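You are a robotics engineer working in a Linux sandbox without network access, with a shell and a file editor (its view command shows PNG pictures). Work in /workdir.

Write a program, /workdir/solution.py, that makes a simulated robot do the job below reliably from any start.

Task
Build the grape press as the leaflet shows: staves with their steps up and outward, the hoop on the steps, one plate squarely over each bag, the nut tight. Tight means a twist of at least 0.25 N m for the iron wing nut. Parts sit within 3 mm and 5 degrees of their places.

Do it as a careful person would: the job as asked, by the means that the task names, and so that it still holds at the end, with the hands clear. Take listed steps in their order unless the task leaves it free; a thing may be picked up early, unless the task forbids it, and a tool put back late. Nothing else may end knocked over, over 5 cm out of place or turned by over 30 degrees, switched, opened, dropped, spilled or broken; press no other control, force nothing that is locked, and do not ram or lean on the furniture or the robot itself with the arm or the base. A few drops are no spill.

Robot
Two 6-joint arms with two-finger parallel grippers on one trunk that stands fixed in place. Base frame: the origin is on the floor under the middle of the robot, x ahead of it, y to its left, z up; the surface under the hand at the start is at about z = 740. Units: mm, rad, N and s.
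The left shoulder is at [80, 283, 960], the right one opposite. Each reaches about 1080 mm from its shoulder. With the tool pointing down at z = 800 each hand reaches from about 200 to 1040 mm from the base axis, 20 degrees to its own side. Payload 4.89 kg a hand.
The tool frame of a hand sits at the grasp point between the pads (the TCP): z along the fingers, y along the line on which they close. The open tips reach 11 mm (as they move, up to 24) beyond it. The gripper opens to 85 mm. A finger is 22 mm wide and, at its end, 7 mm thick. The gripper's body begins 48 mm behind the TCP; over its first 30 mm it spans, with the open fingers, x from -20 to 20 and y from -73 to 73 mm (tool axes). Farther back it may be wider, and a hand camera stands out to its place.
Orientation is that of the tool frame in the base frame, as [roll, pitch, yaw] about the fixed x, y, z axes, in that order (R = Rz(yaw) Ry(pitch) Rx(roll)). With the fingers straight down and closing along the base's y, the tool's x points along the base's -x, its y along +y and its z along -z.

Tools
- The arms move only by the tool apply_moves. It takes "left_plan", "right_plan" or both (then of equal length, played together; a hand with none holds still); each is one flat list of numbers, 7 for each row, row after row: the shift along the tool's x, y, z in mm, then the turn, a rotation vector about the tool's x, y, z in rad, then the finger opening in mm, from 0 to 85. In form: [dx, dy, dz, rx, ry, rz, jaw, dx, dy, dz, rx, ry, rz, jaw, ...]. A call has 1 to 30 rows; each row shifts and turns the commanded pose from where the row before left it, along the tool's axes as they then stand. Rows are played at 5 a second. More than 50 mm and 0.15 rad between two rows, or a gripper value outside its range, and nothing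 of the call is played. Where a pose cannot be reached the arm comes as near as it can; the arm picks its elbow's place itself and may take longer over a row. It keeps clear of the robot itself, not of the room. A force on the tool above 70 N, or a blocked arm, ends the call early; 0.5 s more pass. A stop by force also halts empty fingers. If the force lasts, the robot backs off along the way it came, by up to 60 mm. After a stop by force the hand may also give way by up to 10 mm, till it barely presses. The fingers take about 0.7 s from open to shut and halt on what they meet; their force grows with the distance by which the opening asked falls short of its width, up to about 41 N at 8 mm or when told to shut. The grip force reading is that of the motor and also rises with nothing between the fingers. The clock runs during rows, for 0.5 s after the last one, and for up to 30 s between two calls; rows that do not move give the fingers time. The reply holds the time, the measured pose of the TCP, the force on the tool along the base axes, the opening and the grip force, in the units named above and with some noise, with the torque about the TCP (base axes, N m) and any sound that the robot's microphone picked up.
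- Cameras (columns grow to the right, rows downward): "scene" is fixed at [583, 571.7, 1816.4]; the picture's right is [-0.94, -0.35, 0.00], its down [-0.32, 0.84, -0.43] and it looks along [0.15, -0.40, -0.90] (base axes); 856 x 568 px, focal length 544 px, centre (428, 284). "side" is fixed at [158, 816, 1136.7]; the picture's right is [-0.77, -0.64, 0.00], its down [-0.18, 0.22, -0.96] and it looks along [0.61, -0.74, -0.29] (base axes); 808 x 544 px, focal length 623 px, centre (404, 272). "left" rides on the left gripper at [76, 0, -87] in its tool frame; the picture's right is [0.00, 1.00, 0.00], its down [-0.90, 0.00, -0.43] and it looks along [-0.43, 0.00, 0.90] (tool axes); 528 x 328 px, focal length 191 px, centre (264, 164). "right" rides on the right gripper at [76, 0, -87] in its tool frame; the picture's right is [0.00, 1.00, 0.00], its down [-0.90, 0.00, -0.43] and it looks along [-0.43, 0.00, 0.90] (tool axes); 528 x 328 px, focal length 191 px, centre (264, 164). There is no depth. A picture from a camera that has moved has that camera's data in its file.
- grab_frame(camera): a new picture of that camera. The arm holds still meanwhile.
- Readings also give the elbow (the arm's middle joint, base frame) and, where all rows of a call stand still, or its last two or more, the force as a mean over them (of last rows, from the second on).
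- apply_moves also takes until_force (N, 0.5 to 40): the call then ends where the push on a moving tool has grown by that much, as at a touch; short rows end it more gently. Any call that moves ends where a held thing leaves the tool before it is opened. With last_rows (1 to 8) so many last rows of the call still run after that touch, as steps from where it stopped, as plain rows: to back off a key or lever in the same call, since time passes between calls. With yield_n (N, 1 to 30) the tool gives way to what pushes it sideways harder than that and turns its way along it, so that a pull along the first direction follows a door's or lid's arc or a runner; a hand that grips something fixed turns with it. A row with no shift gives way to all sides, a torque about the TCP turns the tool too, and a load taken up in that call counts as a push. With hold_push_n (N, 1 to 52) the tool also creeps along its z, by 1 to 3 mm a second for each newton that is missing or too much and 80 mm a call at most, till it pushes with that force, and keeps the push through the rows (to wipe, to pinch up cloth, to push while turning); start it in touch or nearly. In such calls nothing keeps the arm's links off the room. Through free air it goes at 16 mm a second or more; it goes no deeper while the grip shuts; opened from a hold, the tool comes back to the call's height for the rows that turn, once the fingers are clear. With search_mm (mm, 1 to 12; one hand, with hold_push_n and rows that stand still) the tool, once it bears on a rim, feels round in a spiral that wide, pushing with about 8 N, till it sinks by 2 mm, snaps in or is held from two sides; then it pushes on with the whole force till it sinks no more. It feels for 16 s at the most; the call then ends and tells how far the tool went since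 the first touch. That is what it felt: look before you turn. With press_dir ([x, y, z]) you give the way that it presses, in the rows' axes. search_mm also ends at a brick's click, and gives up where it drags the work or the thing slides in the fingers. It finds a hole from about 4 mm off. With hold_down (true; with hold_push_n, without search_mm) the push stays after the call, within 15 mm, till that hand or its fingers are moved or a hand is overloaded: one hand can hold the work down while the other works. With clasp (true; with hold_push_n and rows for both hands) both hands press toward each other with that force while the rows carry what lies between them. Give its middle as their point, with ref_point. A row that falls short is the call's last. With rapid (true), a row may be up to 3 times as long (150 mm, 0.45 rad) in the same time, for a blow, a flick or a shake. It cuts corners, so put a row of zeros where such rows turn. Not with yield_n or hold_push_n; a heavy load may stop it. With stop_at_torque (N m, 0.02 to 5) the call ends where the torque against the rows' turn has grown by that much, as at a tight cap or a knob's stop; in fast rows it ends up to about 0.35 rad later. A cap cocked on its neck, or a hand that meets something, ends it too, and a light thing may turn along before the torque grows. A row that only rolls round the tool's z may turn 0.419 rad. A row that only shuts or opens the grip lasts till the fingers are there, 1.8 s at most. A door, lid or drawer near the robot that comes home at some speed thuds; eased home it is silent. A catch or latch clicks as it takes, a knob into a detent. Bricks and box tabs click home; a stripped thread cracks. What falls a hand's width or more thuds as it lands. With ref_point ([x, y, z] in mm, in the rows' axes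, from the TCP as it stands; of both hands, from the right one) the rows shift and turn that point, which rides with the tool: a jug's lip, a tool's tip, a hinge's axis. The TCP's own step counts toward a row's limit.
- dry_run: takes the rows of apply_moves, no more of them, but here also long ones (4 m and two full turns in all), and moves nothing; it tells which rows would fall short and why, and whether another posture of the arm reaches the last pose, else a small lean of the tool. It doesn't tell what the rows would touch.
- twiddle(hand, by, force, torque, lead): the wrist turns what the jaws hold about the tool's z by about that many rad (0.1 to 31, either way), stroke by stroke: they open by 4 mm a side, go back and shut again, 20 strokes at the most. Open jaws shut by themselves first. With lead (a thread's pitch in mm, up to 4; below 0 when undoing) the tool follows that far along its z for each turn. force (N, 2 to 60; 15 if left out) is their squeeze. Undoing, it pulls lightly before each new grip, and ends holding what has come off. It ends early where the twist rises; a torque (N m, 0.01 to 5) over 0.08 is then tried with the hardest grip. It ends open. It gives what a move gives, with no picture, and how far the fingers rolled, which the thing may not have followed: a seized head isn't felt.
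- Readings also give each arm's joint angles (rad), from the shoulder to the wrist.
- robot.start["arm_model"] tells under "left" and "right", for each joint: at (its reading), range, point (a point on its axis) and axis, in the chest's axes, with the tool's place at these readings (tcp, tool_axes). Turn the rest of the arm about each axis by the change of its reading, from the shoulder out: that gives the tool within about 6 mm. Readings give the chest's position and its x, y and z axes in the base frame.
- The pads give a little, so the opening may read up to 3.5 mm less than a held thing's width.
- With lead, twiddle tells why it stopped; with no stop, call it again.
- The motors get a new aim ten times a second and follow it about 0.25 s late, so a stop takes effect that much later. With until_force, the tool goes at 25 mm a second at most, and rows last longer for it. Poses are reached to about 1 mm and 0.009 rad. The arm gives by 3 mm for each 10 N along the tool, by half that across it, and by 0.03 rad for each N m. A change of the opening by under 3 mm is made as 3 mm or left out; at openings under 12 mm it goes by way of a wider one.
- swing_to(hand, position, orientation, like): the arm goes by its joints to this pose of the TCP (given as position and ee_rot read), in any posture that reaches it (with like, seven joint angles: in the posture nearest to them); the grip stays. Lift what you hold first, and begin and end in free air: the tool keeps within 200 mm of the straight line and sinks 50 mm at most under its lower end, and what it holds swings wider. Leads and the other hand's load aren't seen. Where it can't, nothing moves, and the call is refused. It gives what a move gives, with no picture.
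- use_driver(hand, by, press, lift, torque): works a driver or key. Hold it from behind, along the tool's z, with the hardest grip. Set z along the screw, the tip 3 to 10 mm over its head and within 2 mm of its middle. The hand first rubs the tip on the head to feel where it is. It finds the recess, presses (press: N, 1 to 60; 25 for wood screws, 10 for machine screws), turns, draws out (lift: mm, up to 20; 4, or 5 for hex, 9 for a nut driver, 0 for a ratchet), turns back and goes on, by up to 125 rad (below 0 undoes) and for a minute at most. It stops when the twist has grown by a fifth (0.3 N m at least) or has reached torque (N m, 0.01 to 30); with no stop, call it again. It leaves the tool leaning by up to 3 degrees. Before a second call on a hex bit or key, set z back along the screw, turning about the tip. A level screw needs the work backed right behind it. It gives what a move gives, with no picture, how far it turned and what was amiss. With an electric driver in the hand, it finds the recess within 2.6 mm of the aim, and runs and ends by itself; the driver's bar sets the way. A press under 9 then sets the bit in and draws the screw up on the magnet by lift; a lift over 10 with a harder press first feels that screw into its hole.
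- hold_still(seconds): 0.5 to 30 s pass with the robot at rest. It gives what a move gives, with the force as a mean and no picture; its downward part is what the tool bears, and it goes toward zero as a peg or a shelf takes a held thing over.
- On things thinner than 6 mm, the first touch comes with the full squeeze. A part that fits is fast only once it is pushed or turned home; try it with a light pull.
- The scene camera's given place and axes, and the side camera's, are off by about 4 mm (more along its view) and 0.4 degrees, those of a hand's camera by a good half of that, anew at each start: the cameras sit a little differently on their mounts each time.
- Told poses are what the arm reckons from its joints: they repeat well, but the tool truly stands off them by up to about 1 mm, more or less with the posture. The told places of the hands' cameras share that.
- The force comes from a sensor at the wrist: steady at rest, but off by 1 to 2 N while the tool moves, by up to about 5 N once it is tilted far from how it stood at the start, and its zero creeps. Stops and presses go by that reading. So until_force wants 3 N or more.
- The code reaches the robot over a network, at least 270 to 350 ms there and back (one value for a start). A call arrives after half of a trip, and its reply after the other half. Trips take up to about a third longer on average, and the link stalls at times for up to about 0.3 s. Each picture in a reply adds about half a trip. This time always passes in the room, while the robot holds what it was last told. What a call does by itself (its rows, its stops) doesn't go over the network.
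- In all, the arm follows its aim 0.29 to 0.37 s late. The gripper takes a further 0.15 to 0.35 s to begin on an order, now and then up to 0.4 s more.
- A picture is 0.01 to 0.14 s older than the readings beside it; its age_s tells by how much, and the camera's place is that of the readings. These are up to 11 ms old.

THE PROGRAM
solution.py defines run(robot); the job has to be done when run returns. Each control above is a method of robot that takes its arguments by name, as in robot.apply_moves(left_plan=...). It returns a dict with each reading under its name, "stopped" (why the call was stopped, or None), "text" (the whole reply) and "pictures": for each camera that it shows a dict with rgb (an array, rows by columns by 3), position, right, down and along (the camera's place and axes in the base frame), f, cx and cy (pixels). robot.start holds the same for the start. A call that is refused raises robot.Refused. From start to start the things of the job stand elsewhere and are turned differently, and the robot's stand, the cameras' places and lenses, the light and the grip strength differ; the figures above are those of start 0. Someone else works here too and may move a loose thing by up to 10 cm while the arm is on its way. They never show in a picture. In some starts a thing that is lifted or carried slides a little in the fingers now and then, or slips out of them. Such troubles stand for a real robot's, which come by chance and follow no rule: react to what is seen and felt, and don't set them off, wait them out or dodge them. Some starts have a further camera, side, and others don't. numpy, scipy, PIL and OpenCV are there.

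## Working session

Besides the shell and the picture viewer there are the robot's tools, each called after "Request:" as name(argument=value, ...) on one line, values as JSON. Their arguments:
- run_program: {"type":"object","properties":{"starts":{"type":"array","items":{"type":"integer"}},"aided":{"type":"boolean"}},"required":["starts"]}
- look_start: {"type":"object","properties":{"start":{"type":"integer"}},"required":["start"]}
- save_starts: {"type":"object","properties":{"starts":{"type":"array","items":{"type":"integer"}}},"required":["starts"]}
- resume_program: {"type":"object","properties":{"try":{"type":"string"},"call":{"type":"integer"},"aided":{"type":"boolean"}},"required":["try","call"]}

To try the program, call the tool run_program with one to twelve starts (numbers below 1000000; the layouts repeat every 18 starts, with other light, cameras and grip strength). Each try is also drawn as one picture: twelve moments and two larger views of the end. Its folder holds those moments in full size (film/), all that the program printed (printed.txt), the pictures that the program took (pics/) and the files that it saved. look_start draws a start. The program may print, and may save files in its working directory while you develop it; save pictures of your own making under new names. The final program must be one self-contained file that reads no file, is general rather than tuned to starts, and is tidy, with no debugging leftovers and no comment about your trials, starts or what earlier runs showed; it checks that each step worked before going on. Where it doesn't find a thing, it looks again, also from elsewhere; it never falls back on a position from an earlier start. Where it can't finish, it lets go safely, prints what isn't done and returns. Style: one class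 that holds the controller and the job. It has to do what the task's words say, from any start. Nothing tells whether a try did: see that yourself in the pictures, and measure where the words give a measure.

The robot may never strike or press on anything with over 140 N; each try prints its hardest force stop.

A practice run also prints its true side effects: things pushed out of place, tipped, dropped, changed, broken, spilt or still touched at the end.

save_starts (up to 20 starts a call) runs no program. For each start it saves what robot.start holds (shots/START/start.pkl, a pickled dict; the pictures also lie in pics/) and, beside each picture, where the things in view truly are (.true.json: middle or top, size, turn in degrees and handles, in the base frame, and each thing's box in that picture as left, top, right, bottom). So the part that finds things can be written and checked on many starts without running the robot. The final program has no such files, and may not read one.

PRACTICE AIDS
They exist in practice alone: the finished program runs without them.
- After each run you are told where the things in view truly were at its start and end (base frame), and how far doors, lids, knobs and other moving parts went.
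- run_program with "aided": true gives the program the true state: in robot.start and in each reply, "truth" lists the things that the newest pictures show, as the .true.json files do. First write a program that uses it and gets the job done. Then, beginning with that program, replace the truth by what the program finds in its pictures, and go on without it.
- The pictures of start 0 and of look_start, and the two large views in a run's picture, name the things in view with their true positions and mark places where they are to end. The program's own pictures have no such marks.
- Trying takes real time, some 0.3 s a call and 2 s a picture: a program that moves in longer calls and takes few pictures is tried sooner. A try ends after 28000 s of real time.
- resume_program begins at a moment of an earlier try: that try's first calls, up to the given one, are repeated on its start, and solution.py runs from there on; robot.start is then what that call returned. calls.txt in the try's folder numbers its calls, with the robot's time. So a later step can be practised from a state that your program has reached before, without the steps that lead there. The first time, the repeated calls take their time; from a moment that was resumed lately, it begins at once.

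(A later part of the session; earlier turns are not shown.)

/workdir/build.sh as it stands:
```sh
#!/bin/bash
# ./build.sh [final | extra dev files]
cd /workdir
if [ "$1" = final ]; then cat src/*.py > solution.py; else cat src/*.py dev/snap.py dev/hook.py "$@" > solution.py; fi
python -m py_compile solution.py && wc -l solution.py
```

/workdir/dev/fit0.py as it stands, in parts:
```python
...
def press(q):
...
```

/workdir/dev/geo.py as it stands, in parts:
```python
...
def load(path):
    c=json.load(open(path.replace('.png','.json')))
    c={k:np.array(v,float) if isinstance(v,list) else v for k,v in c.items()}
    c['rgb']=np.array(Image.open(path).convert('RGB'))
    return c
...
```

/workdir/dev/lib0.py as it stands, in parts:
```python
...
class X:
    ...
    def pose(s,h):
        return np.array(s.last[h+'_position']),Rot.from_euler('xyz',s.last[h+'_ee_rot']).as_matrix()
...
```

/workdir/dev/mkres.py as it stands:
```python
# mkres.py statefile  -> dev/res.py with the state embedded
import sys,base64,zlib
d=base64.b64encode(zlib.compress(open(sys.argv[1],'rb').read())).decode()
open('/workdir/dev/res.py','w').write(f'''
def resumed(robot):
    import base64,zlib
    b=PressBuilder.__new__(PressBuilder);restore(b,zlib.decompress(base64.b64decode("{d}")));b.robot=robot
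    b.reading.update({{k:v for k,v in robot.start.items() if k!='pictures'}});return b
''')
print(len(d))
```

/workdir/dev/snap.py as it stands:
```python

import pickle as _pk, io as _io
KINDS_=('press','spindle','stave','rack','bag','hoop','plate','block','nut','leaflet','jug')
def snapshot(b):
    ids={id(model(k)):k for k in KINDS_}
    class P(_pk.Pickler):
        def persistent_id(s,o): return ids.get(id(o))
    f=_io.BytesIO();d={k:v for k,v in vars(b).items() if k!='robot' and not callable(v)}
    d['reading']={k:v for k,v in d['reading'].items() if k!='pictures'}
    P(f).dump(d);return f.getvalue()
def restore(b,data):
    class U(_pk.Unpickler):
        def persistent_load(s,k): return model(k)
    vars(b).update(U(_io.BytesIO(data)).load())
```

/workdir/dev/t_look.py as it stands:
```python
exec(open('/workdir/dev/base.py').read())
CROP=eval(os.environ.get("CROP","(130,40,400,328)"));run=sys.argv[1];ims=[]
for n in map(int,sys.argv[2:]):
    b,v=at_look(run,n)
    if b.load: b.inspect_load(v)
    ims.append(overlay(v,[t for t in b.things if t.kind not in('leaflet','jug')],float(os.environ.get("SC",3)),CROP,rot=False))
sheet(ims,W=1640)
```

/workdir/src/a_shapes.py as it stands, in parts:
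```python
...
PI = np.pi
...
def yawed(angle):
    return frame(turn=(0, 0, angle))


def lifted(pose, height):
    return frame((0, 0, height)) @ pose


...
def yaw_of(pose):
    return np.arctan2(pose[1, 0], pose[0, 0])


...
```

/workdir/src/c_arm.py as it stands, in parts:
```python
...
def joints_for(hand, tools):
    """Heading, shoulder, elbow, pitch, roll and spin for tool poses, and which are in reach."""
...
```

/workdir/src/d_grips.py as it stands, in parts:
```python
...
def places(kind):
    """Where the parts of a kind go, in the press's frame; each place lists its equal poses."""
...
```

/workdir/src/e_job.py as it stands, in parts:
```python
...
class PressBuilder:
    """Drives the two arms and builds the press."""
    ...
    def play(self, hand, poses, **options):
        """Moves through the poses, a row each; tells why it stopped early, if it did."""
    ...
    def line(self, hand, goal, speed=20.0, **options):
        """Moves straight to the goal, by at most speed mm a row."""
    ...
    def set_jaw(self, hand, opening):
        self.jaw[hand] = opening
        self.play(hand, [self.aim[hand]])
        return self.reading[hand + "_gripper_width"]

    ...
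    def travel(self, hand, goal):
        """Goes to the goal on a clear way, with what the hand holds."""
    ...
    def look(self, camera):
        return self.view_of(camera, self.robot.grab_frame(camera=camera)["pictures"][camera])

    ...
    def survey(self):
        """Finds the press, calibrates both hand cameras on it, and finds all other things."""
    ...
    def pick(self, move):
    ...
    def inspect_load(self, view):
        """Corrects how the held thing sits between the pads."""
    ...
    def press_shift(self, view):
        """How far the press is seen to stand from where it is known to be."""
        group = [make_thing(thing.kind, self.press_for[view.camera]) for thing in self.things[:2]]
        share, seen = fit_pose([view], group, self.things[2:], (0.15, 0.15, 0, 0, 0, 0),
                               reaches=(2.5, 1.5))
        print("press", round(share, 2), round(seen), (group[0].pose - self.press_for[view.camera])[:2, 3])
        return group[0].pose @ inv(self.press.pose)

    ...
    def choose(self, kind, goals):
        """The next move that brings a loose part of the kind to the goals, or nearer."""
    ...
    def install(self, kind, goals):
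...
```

View /workdir/runs/011_start16/film.png

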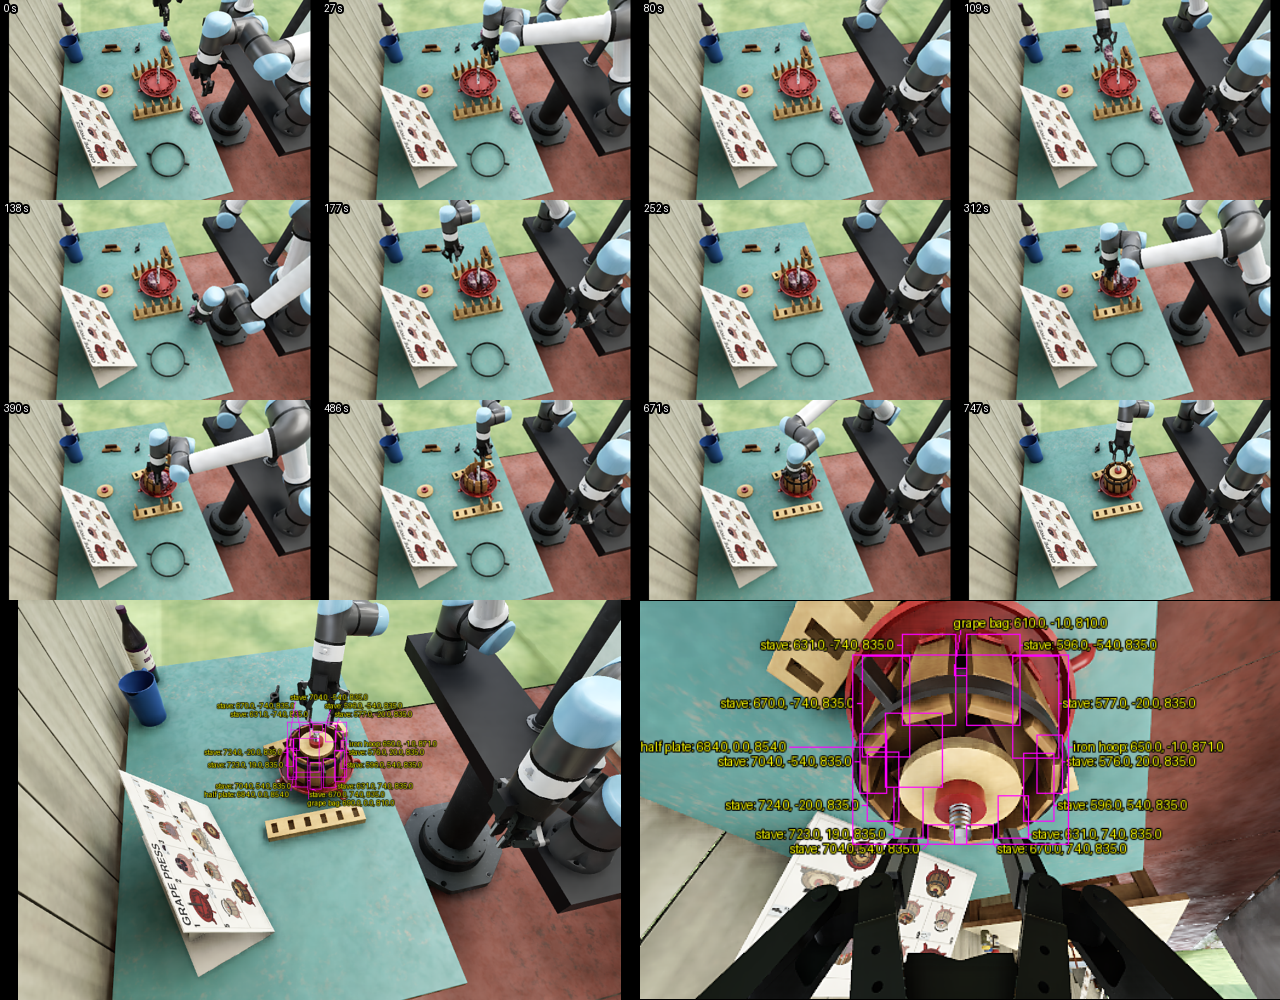

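```bash
cd /workdir && grep -v '^ *$' runs/011_start9/printed.txt | sed -n '/STEP bag after call 4/,/#58/p' | cut -c1-200;  grep -v '^ *$' runs/011_start0/printed.txt | sed -n '/STEP bag/,/Trace/p' | cut -c1-200; cd dev; python - <<'EOF'
import pickle
L=pickle.load(open('/workdir/runs/011_start9/log.pkl','rb'))
for n in range(46,60):
    name,kw,d=L[n]
    print(n,name,d.get('left_wrist_torque'),[t for t in d.get('truth',[]) if 'bag' in t['name']] if 'truth' in d else list(d)[:3])
EOF
CROP="(130,40,400,328)" SC=3 python t_look.py 011_start9 48 57
```

```text
==== STEP bag after call 46
MOVE bag left [613.36 224.58 740.  ] [ 699.89 -100.34  785.  ] w 43 grip [ 39.7  -28.73  41.09] [-0.    0.41 -0.91] cam [-0.    0.91  0.41] cost 4.1 True
#47 t128 r n18 [ 429.9 -479.4 1110.7] F [0.4, -0.5, 0.1] w 52.4 0.0   
#48 t132 l n15 [632.5 282.6 826.3] F [-0.4, -1.9, -1.6] w 58.4 0.1   
#49 grab_frame left
confirm bag 0.79 93 [0.71 0.  ]
#50 t134 l n2 [631.4 282.5 819.4] F [0.2, -2.1, -1.9] w 58.4 0.0   
#51 t137 l n4 [617.6 273.2 781.6] F [0.2, -2.2, -1.6] w 58.4 0.1 {'until_force': 8}  
#52 t139 l n1 [617.1 273.5 781.7] F [-0.8, -2.3, 1.3] w 42.8 27.5   left_mean force: [-0.4, -2.41, -0.04] | right_mean force: [0.24, -0.11, 0.59]
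#53 t141 l n5 [616.8 273.7 806.3] F [-0.2, -1.8, -2.3] w 35.6 7.5  stopped in row 5 (left hand): the held thing left the tool; the commanded pose is now the measured one stopped in row 5 (left hand): 
#54 t144 l n8 [617.3 273.6 946.4] F [0.1, -2.7, -3.5] w 35.2 28.3   
#55 t148 l n13 [628.2 -45.6 950.9] F [0.9, -0.7, -4.3] w 35.2 28.1   
#56 t151 l n8 [659.6 -70.7 865.5] F [-1.7, 4.9, 24.8] w 34.0 27.5   
#57 grab_frame left
inspect bag 0.0 64 [ 0.04 -0.    0.04] [-0.   -0.01  0.  ]
press 0.67 227 [0.14 0.08]
#58 t153 l n3 [663.4 -72.1 864.7] F [1.5, 1.3, 53.2] w 33.1 28.3   
==== STEP bag after call 30
MOVE bag left [625.58 299.3  740.  ] [750.1   -0.88 785.  ] w 43 grip [39.7  28.62 40.83] [-0.   -0.59 -0.81] cam [-0.   -0.81  0.59] cost 3.76 True
#31 t93 l n19 [575.9 249.6 821.5] F [-0.3, -0.5, 0.2] w 58.4 0.0   
#32 grab_frame left
confirm bag 0.27 98 [13.73  0.06]
Traceback (most recent call last):
46 grab_frame None [{'name': 'grape bag', 'centre': [593.0, 259.0, 765.0], 'size': [119.0, 44.0, 50.0], 'yaw': 32.0, 'tilt': 0, 'foot_top_z': [740.0, 790.0]}, {'name': 'grape bag', 'centre': [740.0, -100.0, 810.0], 'size': [119.0, 44.0, 50.0], 'yaw': -90.0, 'tilt': 0, 'foot_top_z': [785.0, 835.0]}]
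47 apply_moves [0.04, -0.05, 0.0] [{'name': 'grape bag', 'centre': [593.0, 259.0, 765.0], 'size': [119.0, 44.0, 50.0], 'yaw': 32.0, 'tilt': 0, 'foot_top_z': [740.0, 790.0]}, {'name': 'grape bag', 'centre': [740.0, -100.0, 810.0], 'size': [119.0, 44.0, 50.0], 'yaw': -90.0, 'tilt': 0, 'foot_top_z': [785.0, 835.0]}]
48 apply_moves [0.19, 0.02, -0.07] [{'name': 'grape bag', 'centre': [593.0, 259.0, 765.0], 'size': [119.0, 44.0, 50.0], 'yaw': 32.0, 'tilt': 0, 'foot_top_z': [740.0, 790.0]}, {'name': 'grape bag', 'centre': [740.0, -100.0, 810.0], 'size': [119.0, 44.0, 50.0], 'yaw': -90.0, 'tilt': 0, 'foot_top_z': [785.0, 835.0]}]
49 grab_frame None [{'name': 'grape bag', 'centre': [593.0, 259.0, 765.0], 'size': [119.0, 44.0, 50.0], 'yaw': 32.0, 'tilt': 0, 'foot_top_z': [740.0, 790.0]}, {'name': 'grape bag', 'centre': [740.0, -100.0, 810.0], 'size': [119.0, 44.0, 50.0], 'yaw': -90.0, 'tilt': 0, 'foot_top_z': [785.0, 835.0]}]
50 apply_moves [0.2, 0.12, -0.09] [{'name': 'grape bag', 'centre': [593.0, 259.0, 765.0], 'size': [119.0, 44.0, 50.0], 'yaw': 32.0, 'tilt': 0, 'foot_top_z': [740.0, 790.0]}, {'name': 'grape bag', 'centre': [740.0, -100.0, 810.0], 'size': [119.0, 44.0, 50.0], 'yaw': -90.0, 'tilt': 0, 'foot_top_z': [785.0, 835.0]}]
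51 apply_moves [0.24, 0.1, -0.11] [{'name': 'grape bag', 'centre': [593.0, 259.0, 765.0], 'size': [119.0, 44.0, 50.0], 'yaw': 32.0, 'tilt': 0, 'foot_top_z': [740.0, 790.0]}, {'name': 'grape bag', 'centre': [740.0, -100.0, 810.0], 'size': [119.0, 44.0, 50.0], 'yaw': -90.0, 'tilt': 0, 'foot_top_z': [785.0, 835.0]}]
52 apply_moves [0.23, 0.1, -0.11] [{'name': 'grape bag', 'centre': [592.0, 259.0, 765.0], 'size': [119.0, 44.0, 50.0], 'yaw': 32.0, 'tilt': 0, 'foot_top_z': [740.0, 790.0]}, {'name': 'grape bag', 'centre': [740.0, -100.0, 810.0], 'size': [119.0, 44.0, 50.0], 'yaw': -90.0, 'tilt': 0, 'foot_top_z': [785.0, 835.0]}]
53 apply_moves [0.26, 0.11, -0.17] [{'name': 'grape bag', 'centre': [592.0, 260.0, 765.0], 'size': [119.0, 44.0, 50.0], 'yaw': 34.0, 'tilt': 0, 'foot_top_z': [740.0, 790.0]}, {'name': 'grape bag', 'centre': [740.0, -100.0, 810.0], 'size': [119.0, 44.0, 50.0], 'yaw': -90.0, 'tilt': 0, 'foot_top_z': [785.0, 835.0]}]
54 apply_moves [0.31, 0.06, -0.16] [{'name': 'grape bag', 'centre': [593.0, 260.0, 905.0], 'size': [119.0, 44.0, 50.0], 'yaw': 34.0, 'tilt': 0, 'foot_top_z': [880.0, 930.0]}, {'name': 'grape bag', 'centre': [740.0, -100.0, 810.0], 'size': [119.0, 44.0, 50.0], 'yaw': -90.0, 'tilt': 0, 'foot_top_z': [785.0, 835.0]}]
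55 apply_moves [-0.01, 0.13, -0.08] [{'name': 'grape bag', 'centre': [626.0, -73.0, 910.0], 'size': [119.0, 44.0, 50.0], 'yaw': 91.0, 'tilt': 1, 'foot_top_z': [884.0, 935.0]}, {'name': 'grape bag', 'centre': [740.0, -100.0, 810.0], 'size': [119.0, 44.0, 50.0], 'yaw': -90.0, 'tilt': 0, 'foot_top_z': [785.0, 835.0]}]
56 apply_moves [-0.26, 0.94, -0.25] [{'name': 'grape bag', 'centre': [655.0, -98.0, 823.0], 'size': [119.0, 44.0, 50.0], 'yaw': 91.0, 'tilt': 7, 'foot_top_z': [792.0, 853.0]}, {'name': 'grape bag', 'centre': [740.0, -100.0, 810.0], 'size': [119.0, 44.0, 50.0], 'yaw': -90.0, 'tilt': 0, 'foot_top_z': [785.0, 835.0]}]
57 grab_frame None [{'name': 'grape bag', 'centre': [655.0, -98.0, 823.0], 'size': [119.0, 44.0, 50.0], 'yaw': 91.0, 'tilt': 7, 'foot_top_z': [792.0, 853.0]}, {'name': 'grape bag', 'centre': [740.0, -100.0, 810.0], 'size': [119.0, 44.0, 50.0], 'yaw': -90.0, 'tilt': 0, 'foot_top_z': [785.0, 835.0]}]
58 apply_moves [-0.64, 1.63, -0.14] [{'name': 'grape bag', 'centre': [658.0, -99.0, 820.0], 'size': [119.0, 44.0, 50.0], 'yaw': 92.0, 'tilt': 13, 'foot_top_z': [786.0, 854.0]}, {'name': 'grape bag', 'centre': [740.0, -100.0, 810.0], 'size': [119.0, 44.0, 50.0], 'yaw': -90.0, 'tilt': 0, 'foot_top_z': [785.0, 835.0]}]
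59 apply_moves [-0.04, 0.1, -0.06] [{'name': 'grape bag', 'centre': [664.0, -103.0, 810.0], 'size': [119.0, 44.0, 50.0], 'yaw': 103.0, 'tilt': 0, 'foot_top_z': [785.0, 835.0]}, {'name': 'grape bag', 'centre': [740.0, -100.0, 810.0], 'size': [119.0, 44.0, 50.0], 'yaw': -90.0, 'tilt': 0, 'foot_top_z': [785.0, 835.0]}]Traceback (most recent call last):
  File "/workdir/dev/t_look.py", line 4, in <module>
    b,v=at_look(run,n)
        ~~~~~~~^^^^^^^
  File "<string>", line 66, in at_look
FileNotFoundError: [Errno 2] No such file or directory: '/workdir/runs/011_start9/look_0048.pkl'
```

View /workdir/pics/m.png

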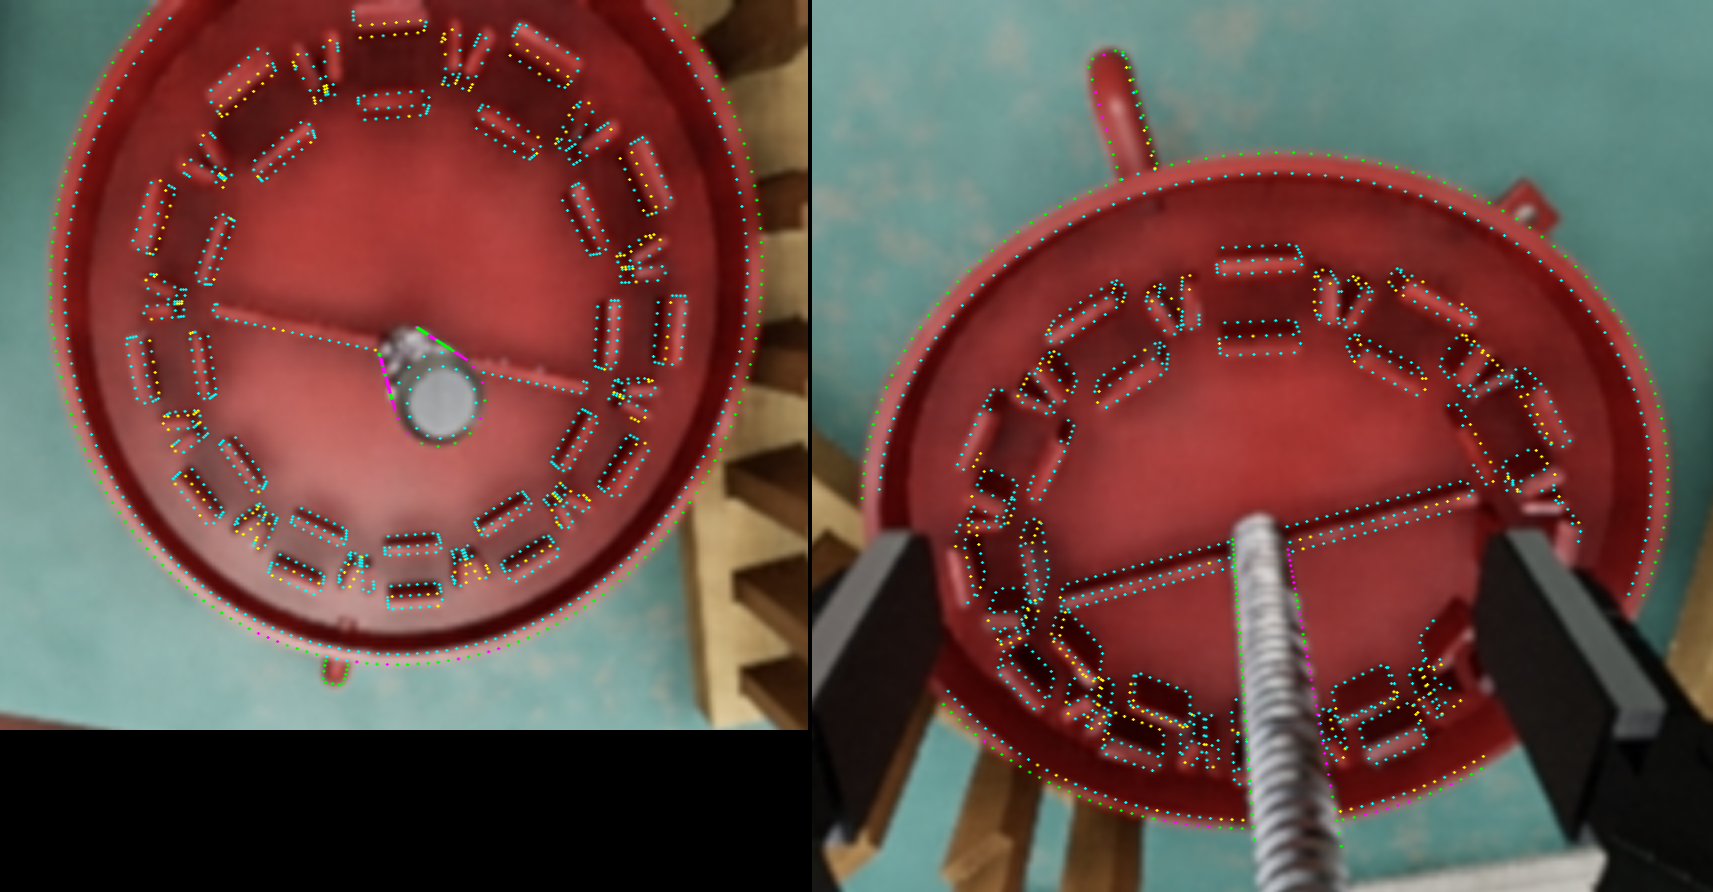

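```bash
cd /workdir && cat > dev/x_nut.py <<'EOF'
def dev_run(robot):
    b=PressBuilder(robot);b.survey()
    for kind in ("bag","plate","block"):
        for goals in places(kind): b.install(kind,goals)
    goals=[b.press.pose@g for g in places("nut")[0]]
    move=b.choose("nut",goals);print(move.hand,move.grip,move.goal,move.final)
    b.pick(move)
    b.travel(move.hand,lifted(move.goal,move.rise)@inv(move.offset))
    v=b.look(move.hand);b.inspect_load(v);b.press_shift(v)
EOF
./build.sh dev/x_nut.py
```

```text
1186 solution.py
```

Request:
run_program(starts=[16,2])

```text
start 16: the program ran to its end; ended at 306 s after 122 calls; force stops 0; side effects: press nut is still touched; picture: runs/012_start16/film.png
truly, at the start (base frame, mm): stave middle [575.0, 169.0, 796.0], turned -180.0 degrees; stave middle [621.0, 170.0, 796.0], turned -180.0 degrees; stave middle [667.0, 170.0, 796.0], turned -180.0 degrees; stave middle [713.0, 170.0, 796.0], turned -180.0 degrees; stave middle [759.0, 170.0, 796.0], turned -180.0 degrees; stave middle [805.0, 170.0, 796.0], turned -180.0 degrees; stave middle [540.0, -161.0, 796.0], turned -168.0 degrees; stave middle [585.0, -152.0, 796.0], turned -168.0 degrees; stave middle [630.0, -143.0, 796.0], turned -168.0 degrees; stave middle [675.0, -133.0, 796.0], turned -168.0 degrees; stave middle [720.0, -124.0, 796.0], turned -168.0 degrees; stave middle [765.0, -114.0, 796.0], turned -168.0 degrees; iron hoop middle [703.0, 444.0, 748.0], turned 152.0 degrees; grape bag middle [505.0, 251.0, 765.0], turned -82.0 degrees; half plate middle [537.0, -284.0, 759.0], turned -88.0 degrees; grape bag middle [505.0, -447.0, 765.0], turned -72.0 degrees
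truly, at the end (base frame, mm): stave middle [575.0, 169.0, 796.0], turned -180.0 degrees; stave middle [621.0, 170.0, 796.0], turned -180.0 degrees; stave middle [667.0, 170.0, 796.0], turned -180.0 degrees; stave middle [713.0, 170.0, 796.0], turned -180.0 degrees; stave middle [759.0, 170.0, 796.0], turned -180.0 degrees; stave middle [805.0, 170.0, 796.0], turned -180.0 degrees; stave middle [540.0, -161.0, 796.0], turned -168.0 degrees; stave middle [585.0, -152.0, 796.0], turned -168.0 degrees; stave middle [630.0, -143.0, 796.0], turned -168.0 degrees; stave middle [675.0, -133.0, 796.0], turned -168.0 degrees; stave middle [720.0, -124.0, 796.0], turned -168.0 degrees; stave middle [765.0, -114.0, 796.0], turned -168.0 degrees; iron hoop middle [703.0, 444.0, 748.0], turned 152.0 degrees; grape bag middle [610.0, -1.0, 810.0], turned 90.0 degrees; half plate middle [684.0, 0.0, 854.0], turned -90.0 degrees; grape bag middle [691.0, 1.0, 810.0], turned -90.0 degrees

start 2: the program ran to its end; ended at 305 s after 124 calls; force stops 0; side effects: none; picture: runs/012_start2/film.png
truly, at the start (base frame, mm): stave middle [554.0, 306.0, 796.0], turned 177.0 degrees; stave middle [600.0, 304.0, 796.0], turned 177.0 degrees; stave middle [646.0, 302.0, 796.0], turned 177.0 degrees; stave middle [692.0, 300.0, 796.0], turned 177.0 degrees; stave middle [738.0, 298.0, 796.0], turned 177.0 degrees; stave middle [784.0, 296.0, 796.0], turned 177.0 degrees; stave middle [511.0, -67.0, 796.0], turned -174.0 degrees; stave middle [557.0, -62.0, 796.0], turned -174.0 degrees; stave middle [603.0, -56.0, 796.0], turned -174.0 degrees; stave middle [649.0, -51.0, 796.0], turned -174.0 degrees; stave middle [694.0, -46.0, 796.0], turned -174.0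 degrees; stave middle [740.0, -41.0, 796.0], turned -174.0 degrees; iron hoop middle [730.0, 471.0, 748.0], turned 93.0 degrees; grape bag middle [487.0, 131.0, 765.0], turned -92.0 degrees; half plate middle [730.0, -226.0, 759.0], turned -102.0 degrees; grape bag middle [502.0, -236.0, 765.0], turned -78.0 degrees
truly, at the end (base frame, mm): stave middle [554.0, 306.0, 796.0], turned 177.0 degrees; stave middle [600.0, 304.0, 796.0], turned 177.0 degrees; stave middle [646.0, 302.0, 796.0], turned 177.0 degrees; stave middle [692.0, 300.0, 796.0], turned 177.0 degrees; stave middle [738.0, 298.0, 796.0], turned 177.0 degrees; stave middle [784.0, 296.0, 796.0], turned 177.0 degrees; stave middle [511.0, -67.0, 796.0], turned -174.0 degrees; stave middle [557.0, -62.0, 796.0], turned -174.0 degrees; stave middle [603.0, -56.0, 796.0], turned -174.0 degrees; stave middle [649.0, -51.0, 796.0], turned -174.0 degrees; stave middle [694.0, -46.0, 796.0], turned -174.0 degrees; stave middle [740.0, -41.0, 796.0], turned -174.0 degrees; iron hoop middle [730.0, 471.0, 748.0], turned 93.0 degrees; grape bag middle [610.0, 98.0, 810.0], turned 90.0 degrees; half plate middle [685.0, 100.0, 854.0], turned -90.0 degrees; grape bag middle [690.0, 101.0, 810.0], turned -90.0 degrees
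```

```bash
cd /workdir; for s in 16 2; do grep -v '^ *$' runs/012_start$s/printed.txt | tail -32 | cut -c1-190; done; cd dev;  CROP="(130,40,400,328)" SC=3 python t_look.py 012_start16 $(ls ../runs/012_start16/look_* | tail -4 | sed 's/.*_0*//;s/.pkl//')
```

```text
#106 grab_frame right
inspect block 0.84 94 [0.46 0.01 0.33] [-0.   -0.08  0.01]
press 0.85 130 [0.19 0.14]
#107 t272 r n2 [645.4  -7.9 970.9] F [1.4, 1.2, -1.1] w 39.9 44.0   
#108 t273 r n1 [645.4  -7.9 970.9] F [1.5, 1.0, -0.8] w 39.9 43.9   
#109 t277 r n6 [646.4  -8.  911. ] F [1.0, 1.2, 1.0] w 39.9 43.1 {'until_force': 8} stopped in row 6 (right hand): the force on the tool changed by as much as was asked; the commanded pose n
seat height -0.1 miss [-0.06  0.2   0.  ] end [ 0.93  0.22 -0.07]
#110 t279 r n1 [646.4  -8.  911. ] F [1.4, 1.3, 0.9] w 49.1 0.0   left_mean force: [-0.22, 0.22, 0.9] | right_mean force: [1.42, 1.33, 0.91]
#111 t281 r n5 [636.4 -25.8 956.7] F [0.5, 1.7, -0.1] w 49.1 0.0   
#112 grab_frame right
confirm block 0.88 106 [0.94 0.  ]
right [[-0.   -1.    0.   -0.  ]
 [-1.    0.    0.   -0.  ]
 [-0.    0.   -1.   25.75]
 [ 0.    0.    0.    1.  ]] [[ -1.     0.     0.   650.02]
 [ -0.    -1.     0.    -0.22]
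 [  0.     0.     1.   922.  ]
 [  0.     0.     0.     1.  ]] True
#113 t289 r n30 [ 718.3 -365.4  814.6] F [0.2, 1.6, -0.2] w 49.1 0.1   
#114 t290 r n1 [ 718.3 -365.2  814.6] F [0.2, 1.9, -0.1] w 49.1 0.0   left_mean force: [-0.26, 0.08, 1.07] | right_mean force: [0.27, 1.65, 0.12]
#115 grab_frame right
confirm nut 0.75 104 [0.33 0.  ]
#116 t292 r n2 [ 718.2 -365.1  807.1] F [0.4, 1.2, -0.1] w 49.1 0.1   
#117 t295 r n4 [ 718.1 -365.   765.6] F [0.1, 0.8, 0.5] w 49.1 0.1 {'until_force': 8}  
#118 t297 r n1 [ 718.1 -365.1  765.7] F [-0.4, 0.7, 0.0] w 30.4 43.9   left_mean force: [-0.25, 0.09, 1.08] | right_mean force: [-0.14, 0.93, 0.31]
#119 t299 r n5 [ 718.1 -364.8  790.7] F [0.1, 1.0, -1.5] w 30.4 43.6   
#120 t303 r n15 [681.2 -32.4 974.8] F [0.4, 1.3, -2.6] w 30.4 43.8   
#121 t305 r n5 [649.7  -0.6 960.2] F [0.5, 1.7, -1.6] w 30.4 44.0   
#122 grab_frame right
inspect nut 0.73 74 [ 0.03  0.01 -0.1 ] [ 0.   -0.05 -0.03]
press 0.86 171 [0.07 0.08]
real time 416 cpu 21
#113 t279 r n1 [650.1 100.  907.7] F [0.1, 0.2, 0.6] w 49.2 0.1   left_mean force: [0.86, -0.08, -0.66] | right_mean force: [0.01, 0.25, 0.22]
#114 t281 r n5 [650.3 100.1 957.6] F [-0.4, -0.7, 0.3] w 49.2 0.2   
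#115 grab_frame right
confirm block 0.49 100 [0.24 0.  ]
right [[-0.   -1.    0.   -0.  ]
 [-1.    0.    0.   -0.  ]
 [-0.    0.   -1.   25.75]
 [ 0.    0.    0.    1.  ]] [[ -1.     0.     0.   649.78]
 [ -0.    -1.     0.    99.71]
 [  0.     0.     1.   922.  ]
 [  0.     0.     0.     1.  ]] True
#116 t284 r n4 [681.8  68.4 972.5] F [-0.7, 1.0, -0.1] w 49.2 0.0   
#117 t291 r n30 [ 668.9 -413.7  816.4] F [0.1, 0.5, 0.5] w 49.2 0.1   
#118 t292 r n1 [ 668.9 -413.8  816.2] F [0.2, 0.8, 0.6] w 49.2 0.0   left_mean force: [0.96, -0.44, -0.99] | right_mean force: [0.31, 0.61, 0.55]
#119 grab_frame right
confirm nut 0.8 106 [0.87 0.01]
#120 t294 r n2 [ 669.9 -414.8  807.8] F [0.5, 0.4, 0.7] w 49.2 0.1   
#121 t297 r n4 [ 670.2 -414.7  766.1] F [-0.2, -0.6, 0.5] w 49.2 0.0 {'until_force': 8}  
#122 t299 r n1 [ 670.2 -414.8  766.1] F [0.0, -0.8, 0.3] w 30.4 40.3   left_mean force: [0.93, -0.42, -1.07] | right_mean force: [-0.15, -0.69, 0.48]
#123 t301 r n5 [ 670.  -414.9  791.4] F [0.4, -0.1, -2.1] w 30.4 40.8   
#124 t305 r n19 [729.1 -57.  924.4] F [0.1, -0.5, 0.2] w 0.0 32.9  stopped in row 14 (right hand): the held thing left the tool; the commanded pose is now the measured one heard: thud | stop
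Traceback (most recent call last):
  File "solution.py", line 1172, in run
    try: (globals().get('dev_run') or _run)(spy)
         ~~~~~~~~~~~~~~~~~~~~~~~~~~~~~~~~~~^^^^^
  File "solution.py", line 1185, in dev_run
    b.travel(move.hand,lifted(move.goal,move.rise)@inv(move.offset))
    ~~~~~~~~^^^^^^^^^^^^^^^^^^^^^^^^^^^^^^^^^^^^^^^^^^^^^^^^^^^^^^^^
  File "solution.py", line 857, in travel
    raise Trouble(f"the arm was stopped: {stopped}")
<run_path>.Trouble: the arm was stopped: stopped in row 14 (right hand): the held thing left the tool; the commanded pose is now the measured one
real time 397 cpu 21
inspect block 0.84 94 [0.46 0.01 0.33] [-0.   -0.08  0.01]
inspect nut 0.73 74 [ 0.03  0.01 -0.1 ] [ 0.   -0.05 -0.03]
```

View /workdir/pics/m.png

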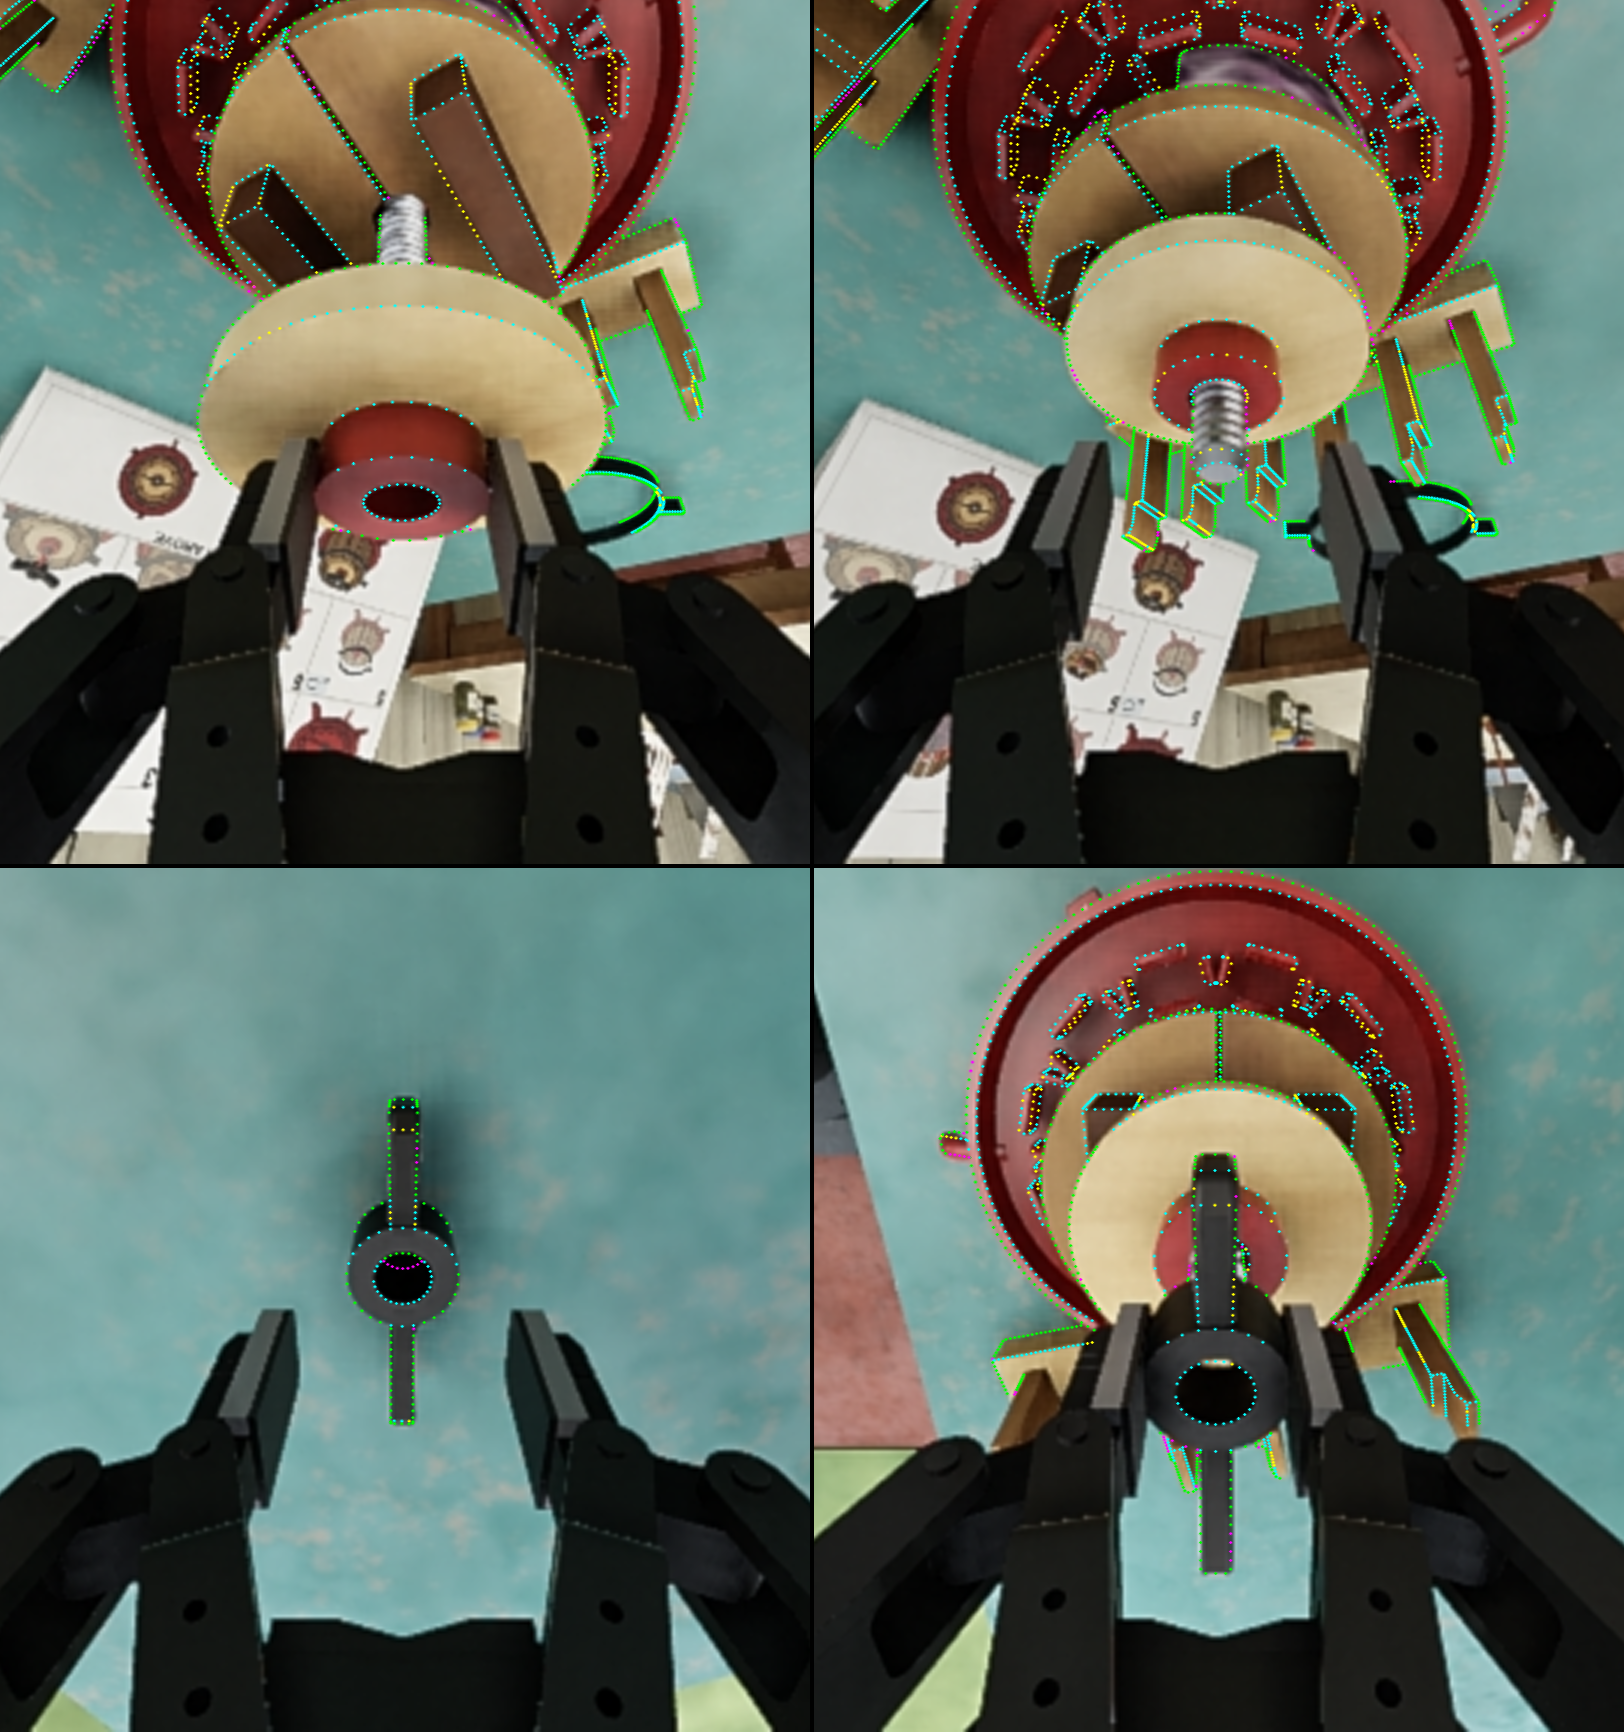

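```bash
cd /workdir && python dev/mkres.py runs/012_start16/look_0122.pkl; cat > dev/x_nut2.py <<'EOF'
def dev_run(robot):
    b=resumed(robot);h='right';L=b.load
    def st(tag):
        p=b.tool(h)@L.offset
        print('RES',tag,'nut',(p[:3,3]-b.press.pose[:3,3]).round(2),'yaw',round(np.degrees(yaw_of(p))),'tilt',np.degrees(p[:2,2]).round(1),'spin',b.reading['right_joint angles'][-1],'F',b.reading[h+'_force'],'T',b.reading[h+'_wrist_torque'],b.reading[h+'_gripper_width'])
    spin=joints_for(h,[b.aim[h]])[0][0,5];print('spin',spin);st('hover')
    def roll(a,step=0.4,**o):
        n=int(abs(a)/step)+1
        return b.play(h,[b.aim[h]@yawed(a*(i+1)/n) for i in range(n)],**o)
    roll(spin-2.9);b.play(h,[b.aim[h]]*2);st('wound')
    tool=b.aim[h]
    b.line(h,lifted(tool,-30),until_force=6);st('touch')
    b.play(h,[b.aim[h]]*5,hold_push_n=5);st('push')
    b.look(h)
    for k in range(8):
        roll(0.72,hold_push_n=5,stop_at_torque=0.3);st('turn')
    b.look(h)
    b.line(h,lifted(b.aim[h],2));st('pull')
    b.line(h,lifted(b.aim[h],-2));st('back')
    for k in range(16):
        b.set_jaw(h,42);b.line(h,lifted(b.aim[h],32));roll(-PI);b.line(h,lifted(b.aim[h],-32),until_force=6);b.set_jaw(h,0);st('regrip')
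        s=roll(PI,0.3 if k<7 else 0.15,hold_push_n=5,stop_at_torque=0.3);st('stroke')
        if s: break
    b.look(h)
    for k in range(5):
        roll(0.04);b.play(h,[b.aim[h]]*3);st('more')
        if abs(b.reading[h+'_wrist_torque'][2])>0.6: break
    b.set_jaw(h,42);b.line(h,lifted(b.aim[h],50));b.look(h)
EOF
./build.sh dev/res.py dev/x_nut2.py
```

```text
6384
1210 solution.py
```

Request:
resume_program(try="012_start16", call=121)

```text
start 16: the program ran to its end; ended at 422 s after 60 calls; force stops 0; side effects: none; picture: runs/013_start16/film.png
truly, at the start (base frame, mm): stave middle [575.0, 169.0, 796.0], turned -180.0 degrees; stave middle [621.0, 170.0, 796.0], turned -180.0 degrees; stave middle [667.0, 170.0, 796.0], turned -180.0 degrees; stave middle [713.0, 170.0, 796.0], turned -180.0 degrees; stave middle [759.0, 170.0, 796.0], turned -180.0 degrees; stave middle [805.0, 170.0, 796.0], turned -180.0 degrees; stave middle [540.0, -161.0, 796.0], turned -168.0 degrees; stave middle [585.0, -152.0, 796.0], turned -168.0 degrees; stave middle [630.0, -143.0, 796.0], turned -168.0 degrees; stave middle [675.0, -133.0, 796.0], turned -168.0 degrees; stave middle [720.0, -124.0, 796.0], turned -168.0 degrees; stave middle [765.0, -114.0, 796.0], turned -168.0 degrees; iron hoop middle [703.0, 444.0, 748.0], turned 152.0 degrees; grape bag middle [505.0, 251.0, 765.0], turned -82.0 degrees; half plate middle [537.0, -284.0, 759.0], turned -88.0 degrees; grape bag middle [505.0, -447.0, 765.0], turned -72.0 degrees
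truly, at the end (base frame, mm): stave middle [575.0, 169.0, 796.0], turned -180.0 degrees; stave middle [621.0, 170.0, 796.0], turned -180.0 degrees; stave middle [667.0, 170.0, 796.0], turned -180.0 degrees; stave middle [713.0, 170.0, 796.0], turned -180.0 degrees; stave middle [759.0, 170.0, 796.0], turned -180.0 degrees; stave middle [805.0, 170.0, 796.0], turned -180.0 degrees; stave middle [540.0, -161.0, 796.0], turned -168.0 degrees; stave middle [585.0, -152.0, 796.0], turned -168.0 degrees; stave middle [630.0, -143.0, 796.0], turned -168.0 degrees; stave middle [675.0, -133.0, 796.0], turned -168.0 degrees; stave middle [720.0, -124.0, 796.0], turned -168.0 degrees; stave middle [765.0, -114.0, 796.0], turned -168.0 degrees; iron hoop middle [703.0, 444.0, 748.0], turned 152.0 degrees; grape bag middle [610.0, -1.0, 810.0], turned 90.0 degrees; half plate middle [684.0, -1.0, 854.0], turned -91.0 degrees; grape bag middle [691.0, 0.0, 810.0], turned -91.0 degrees
```

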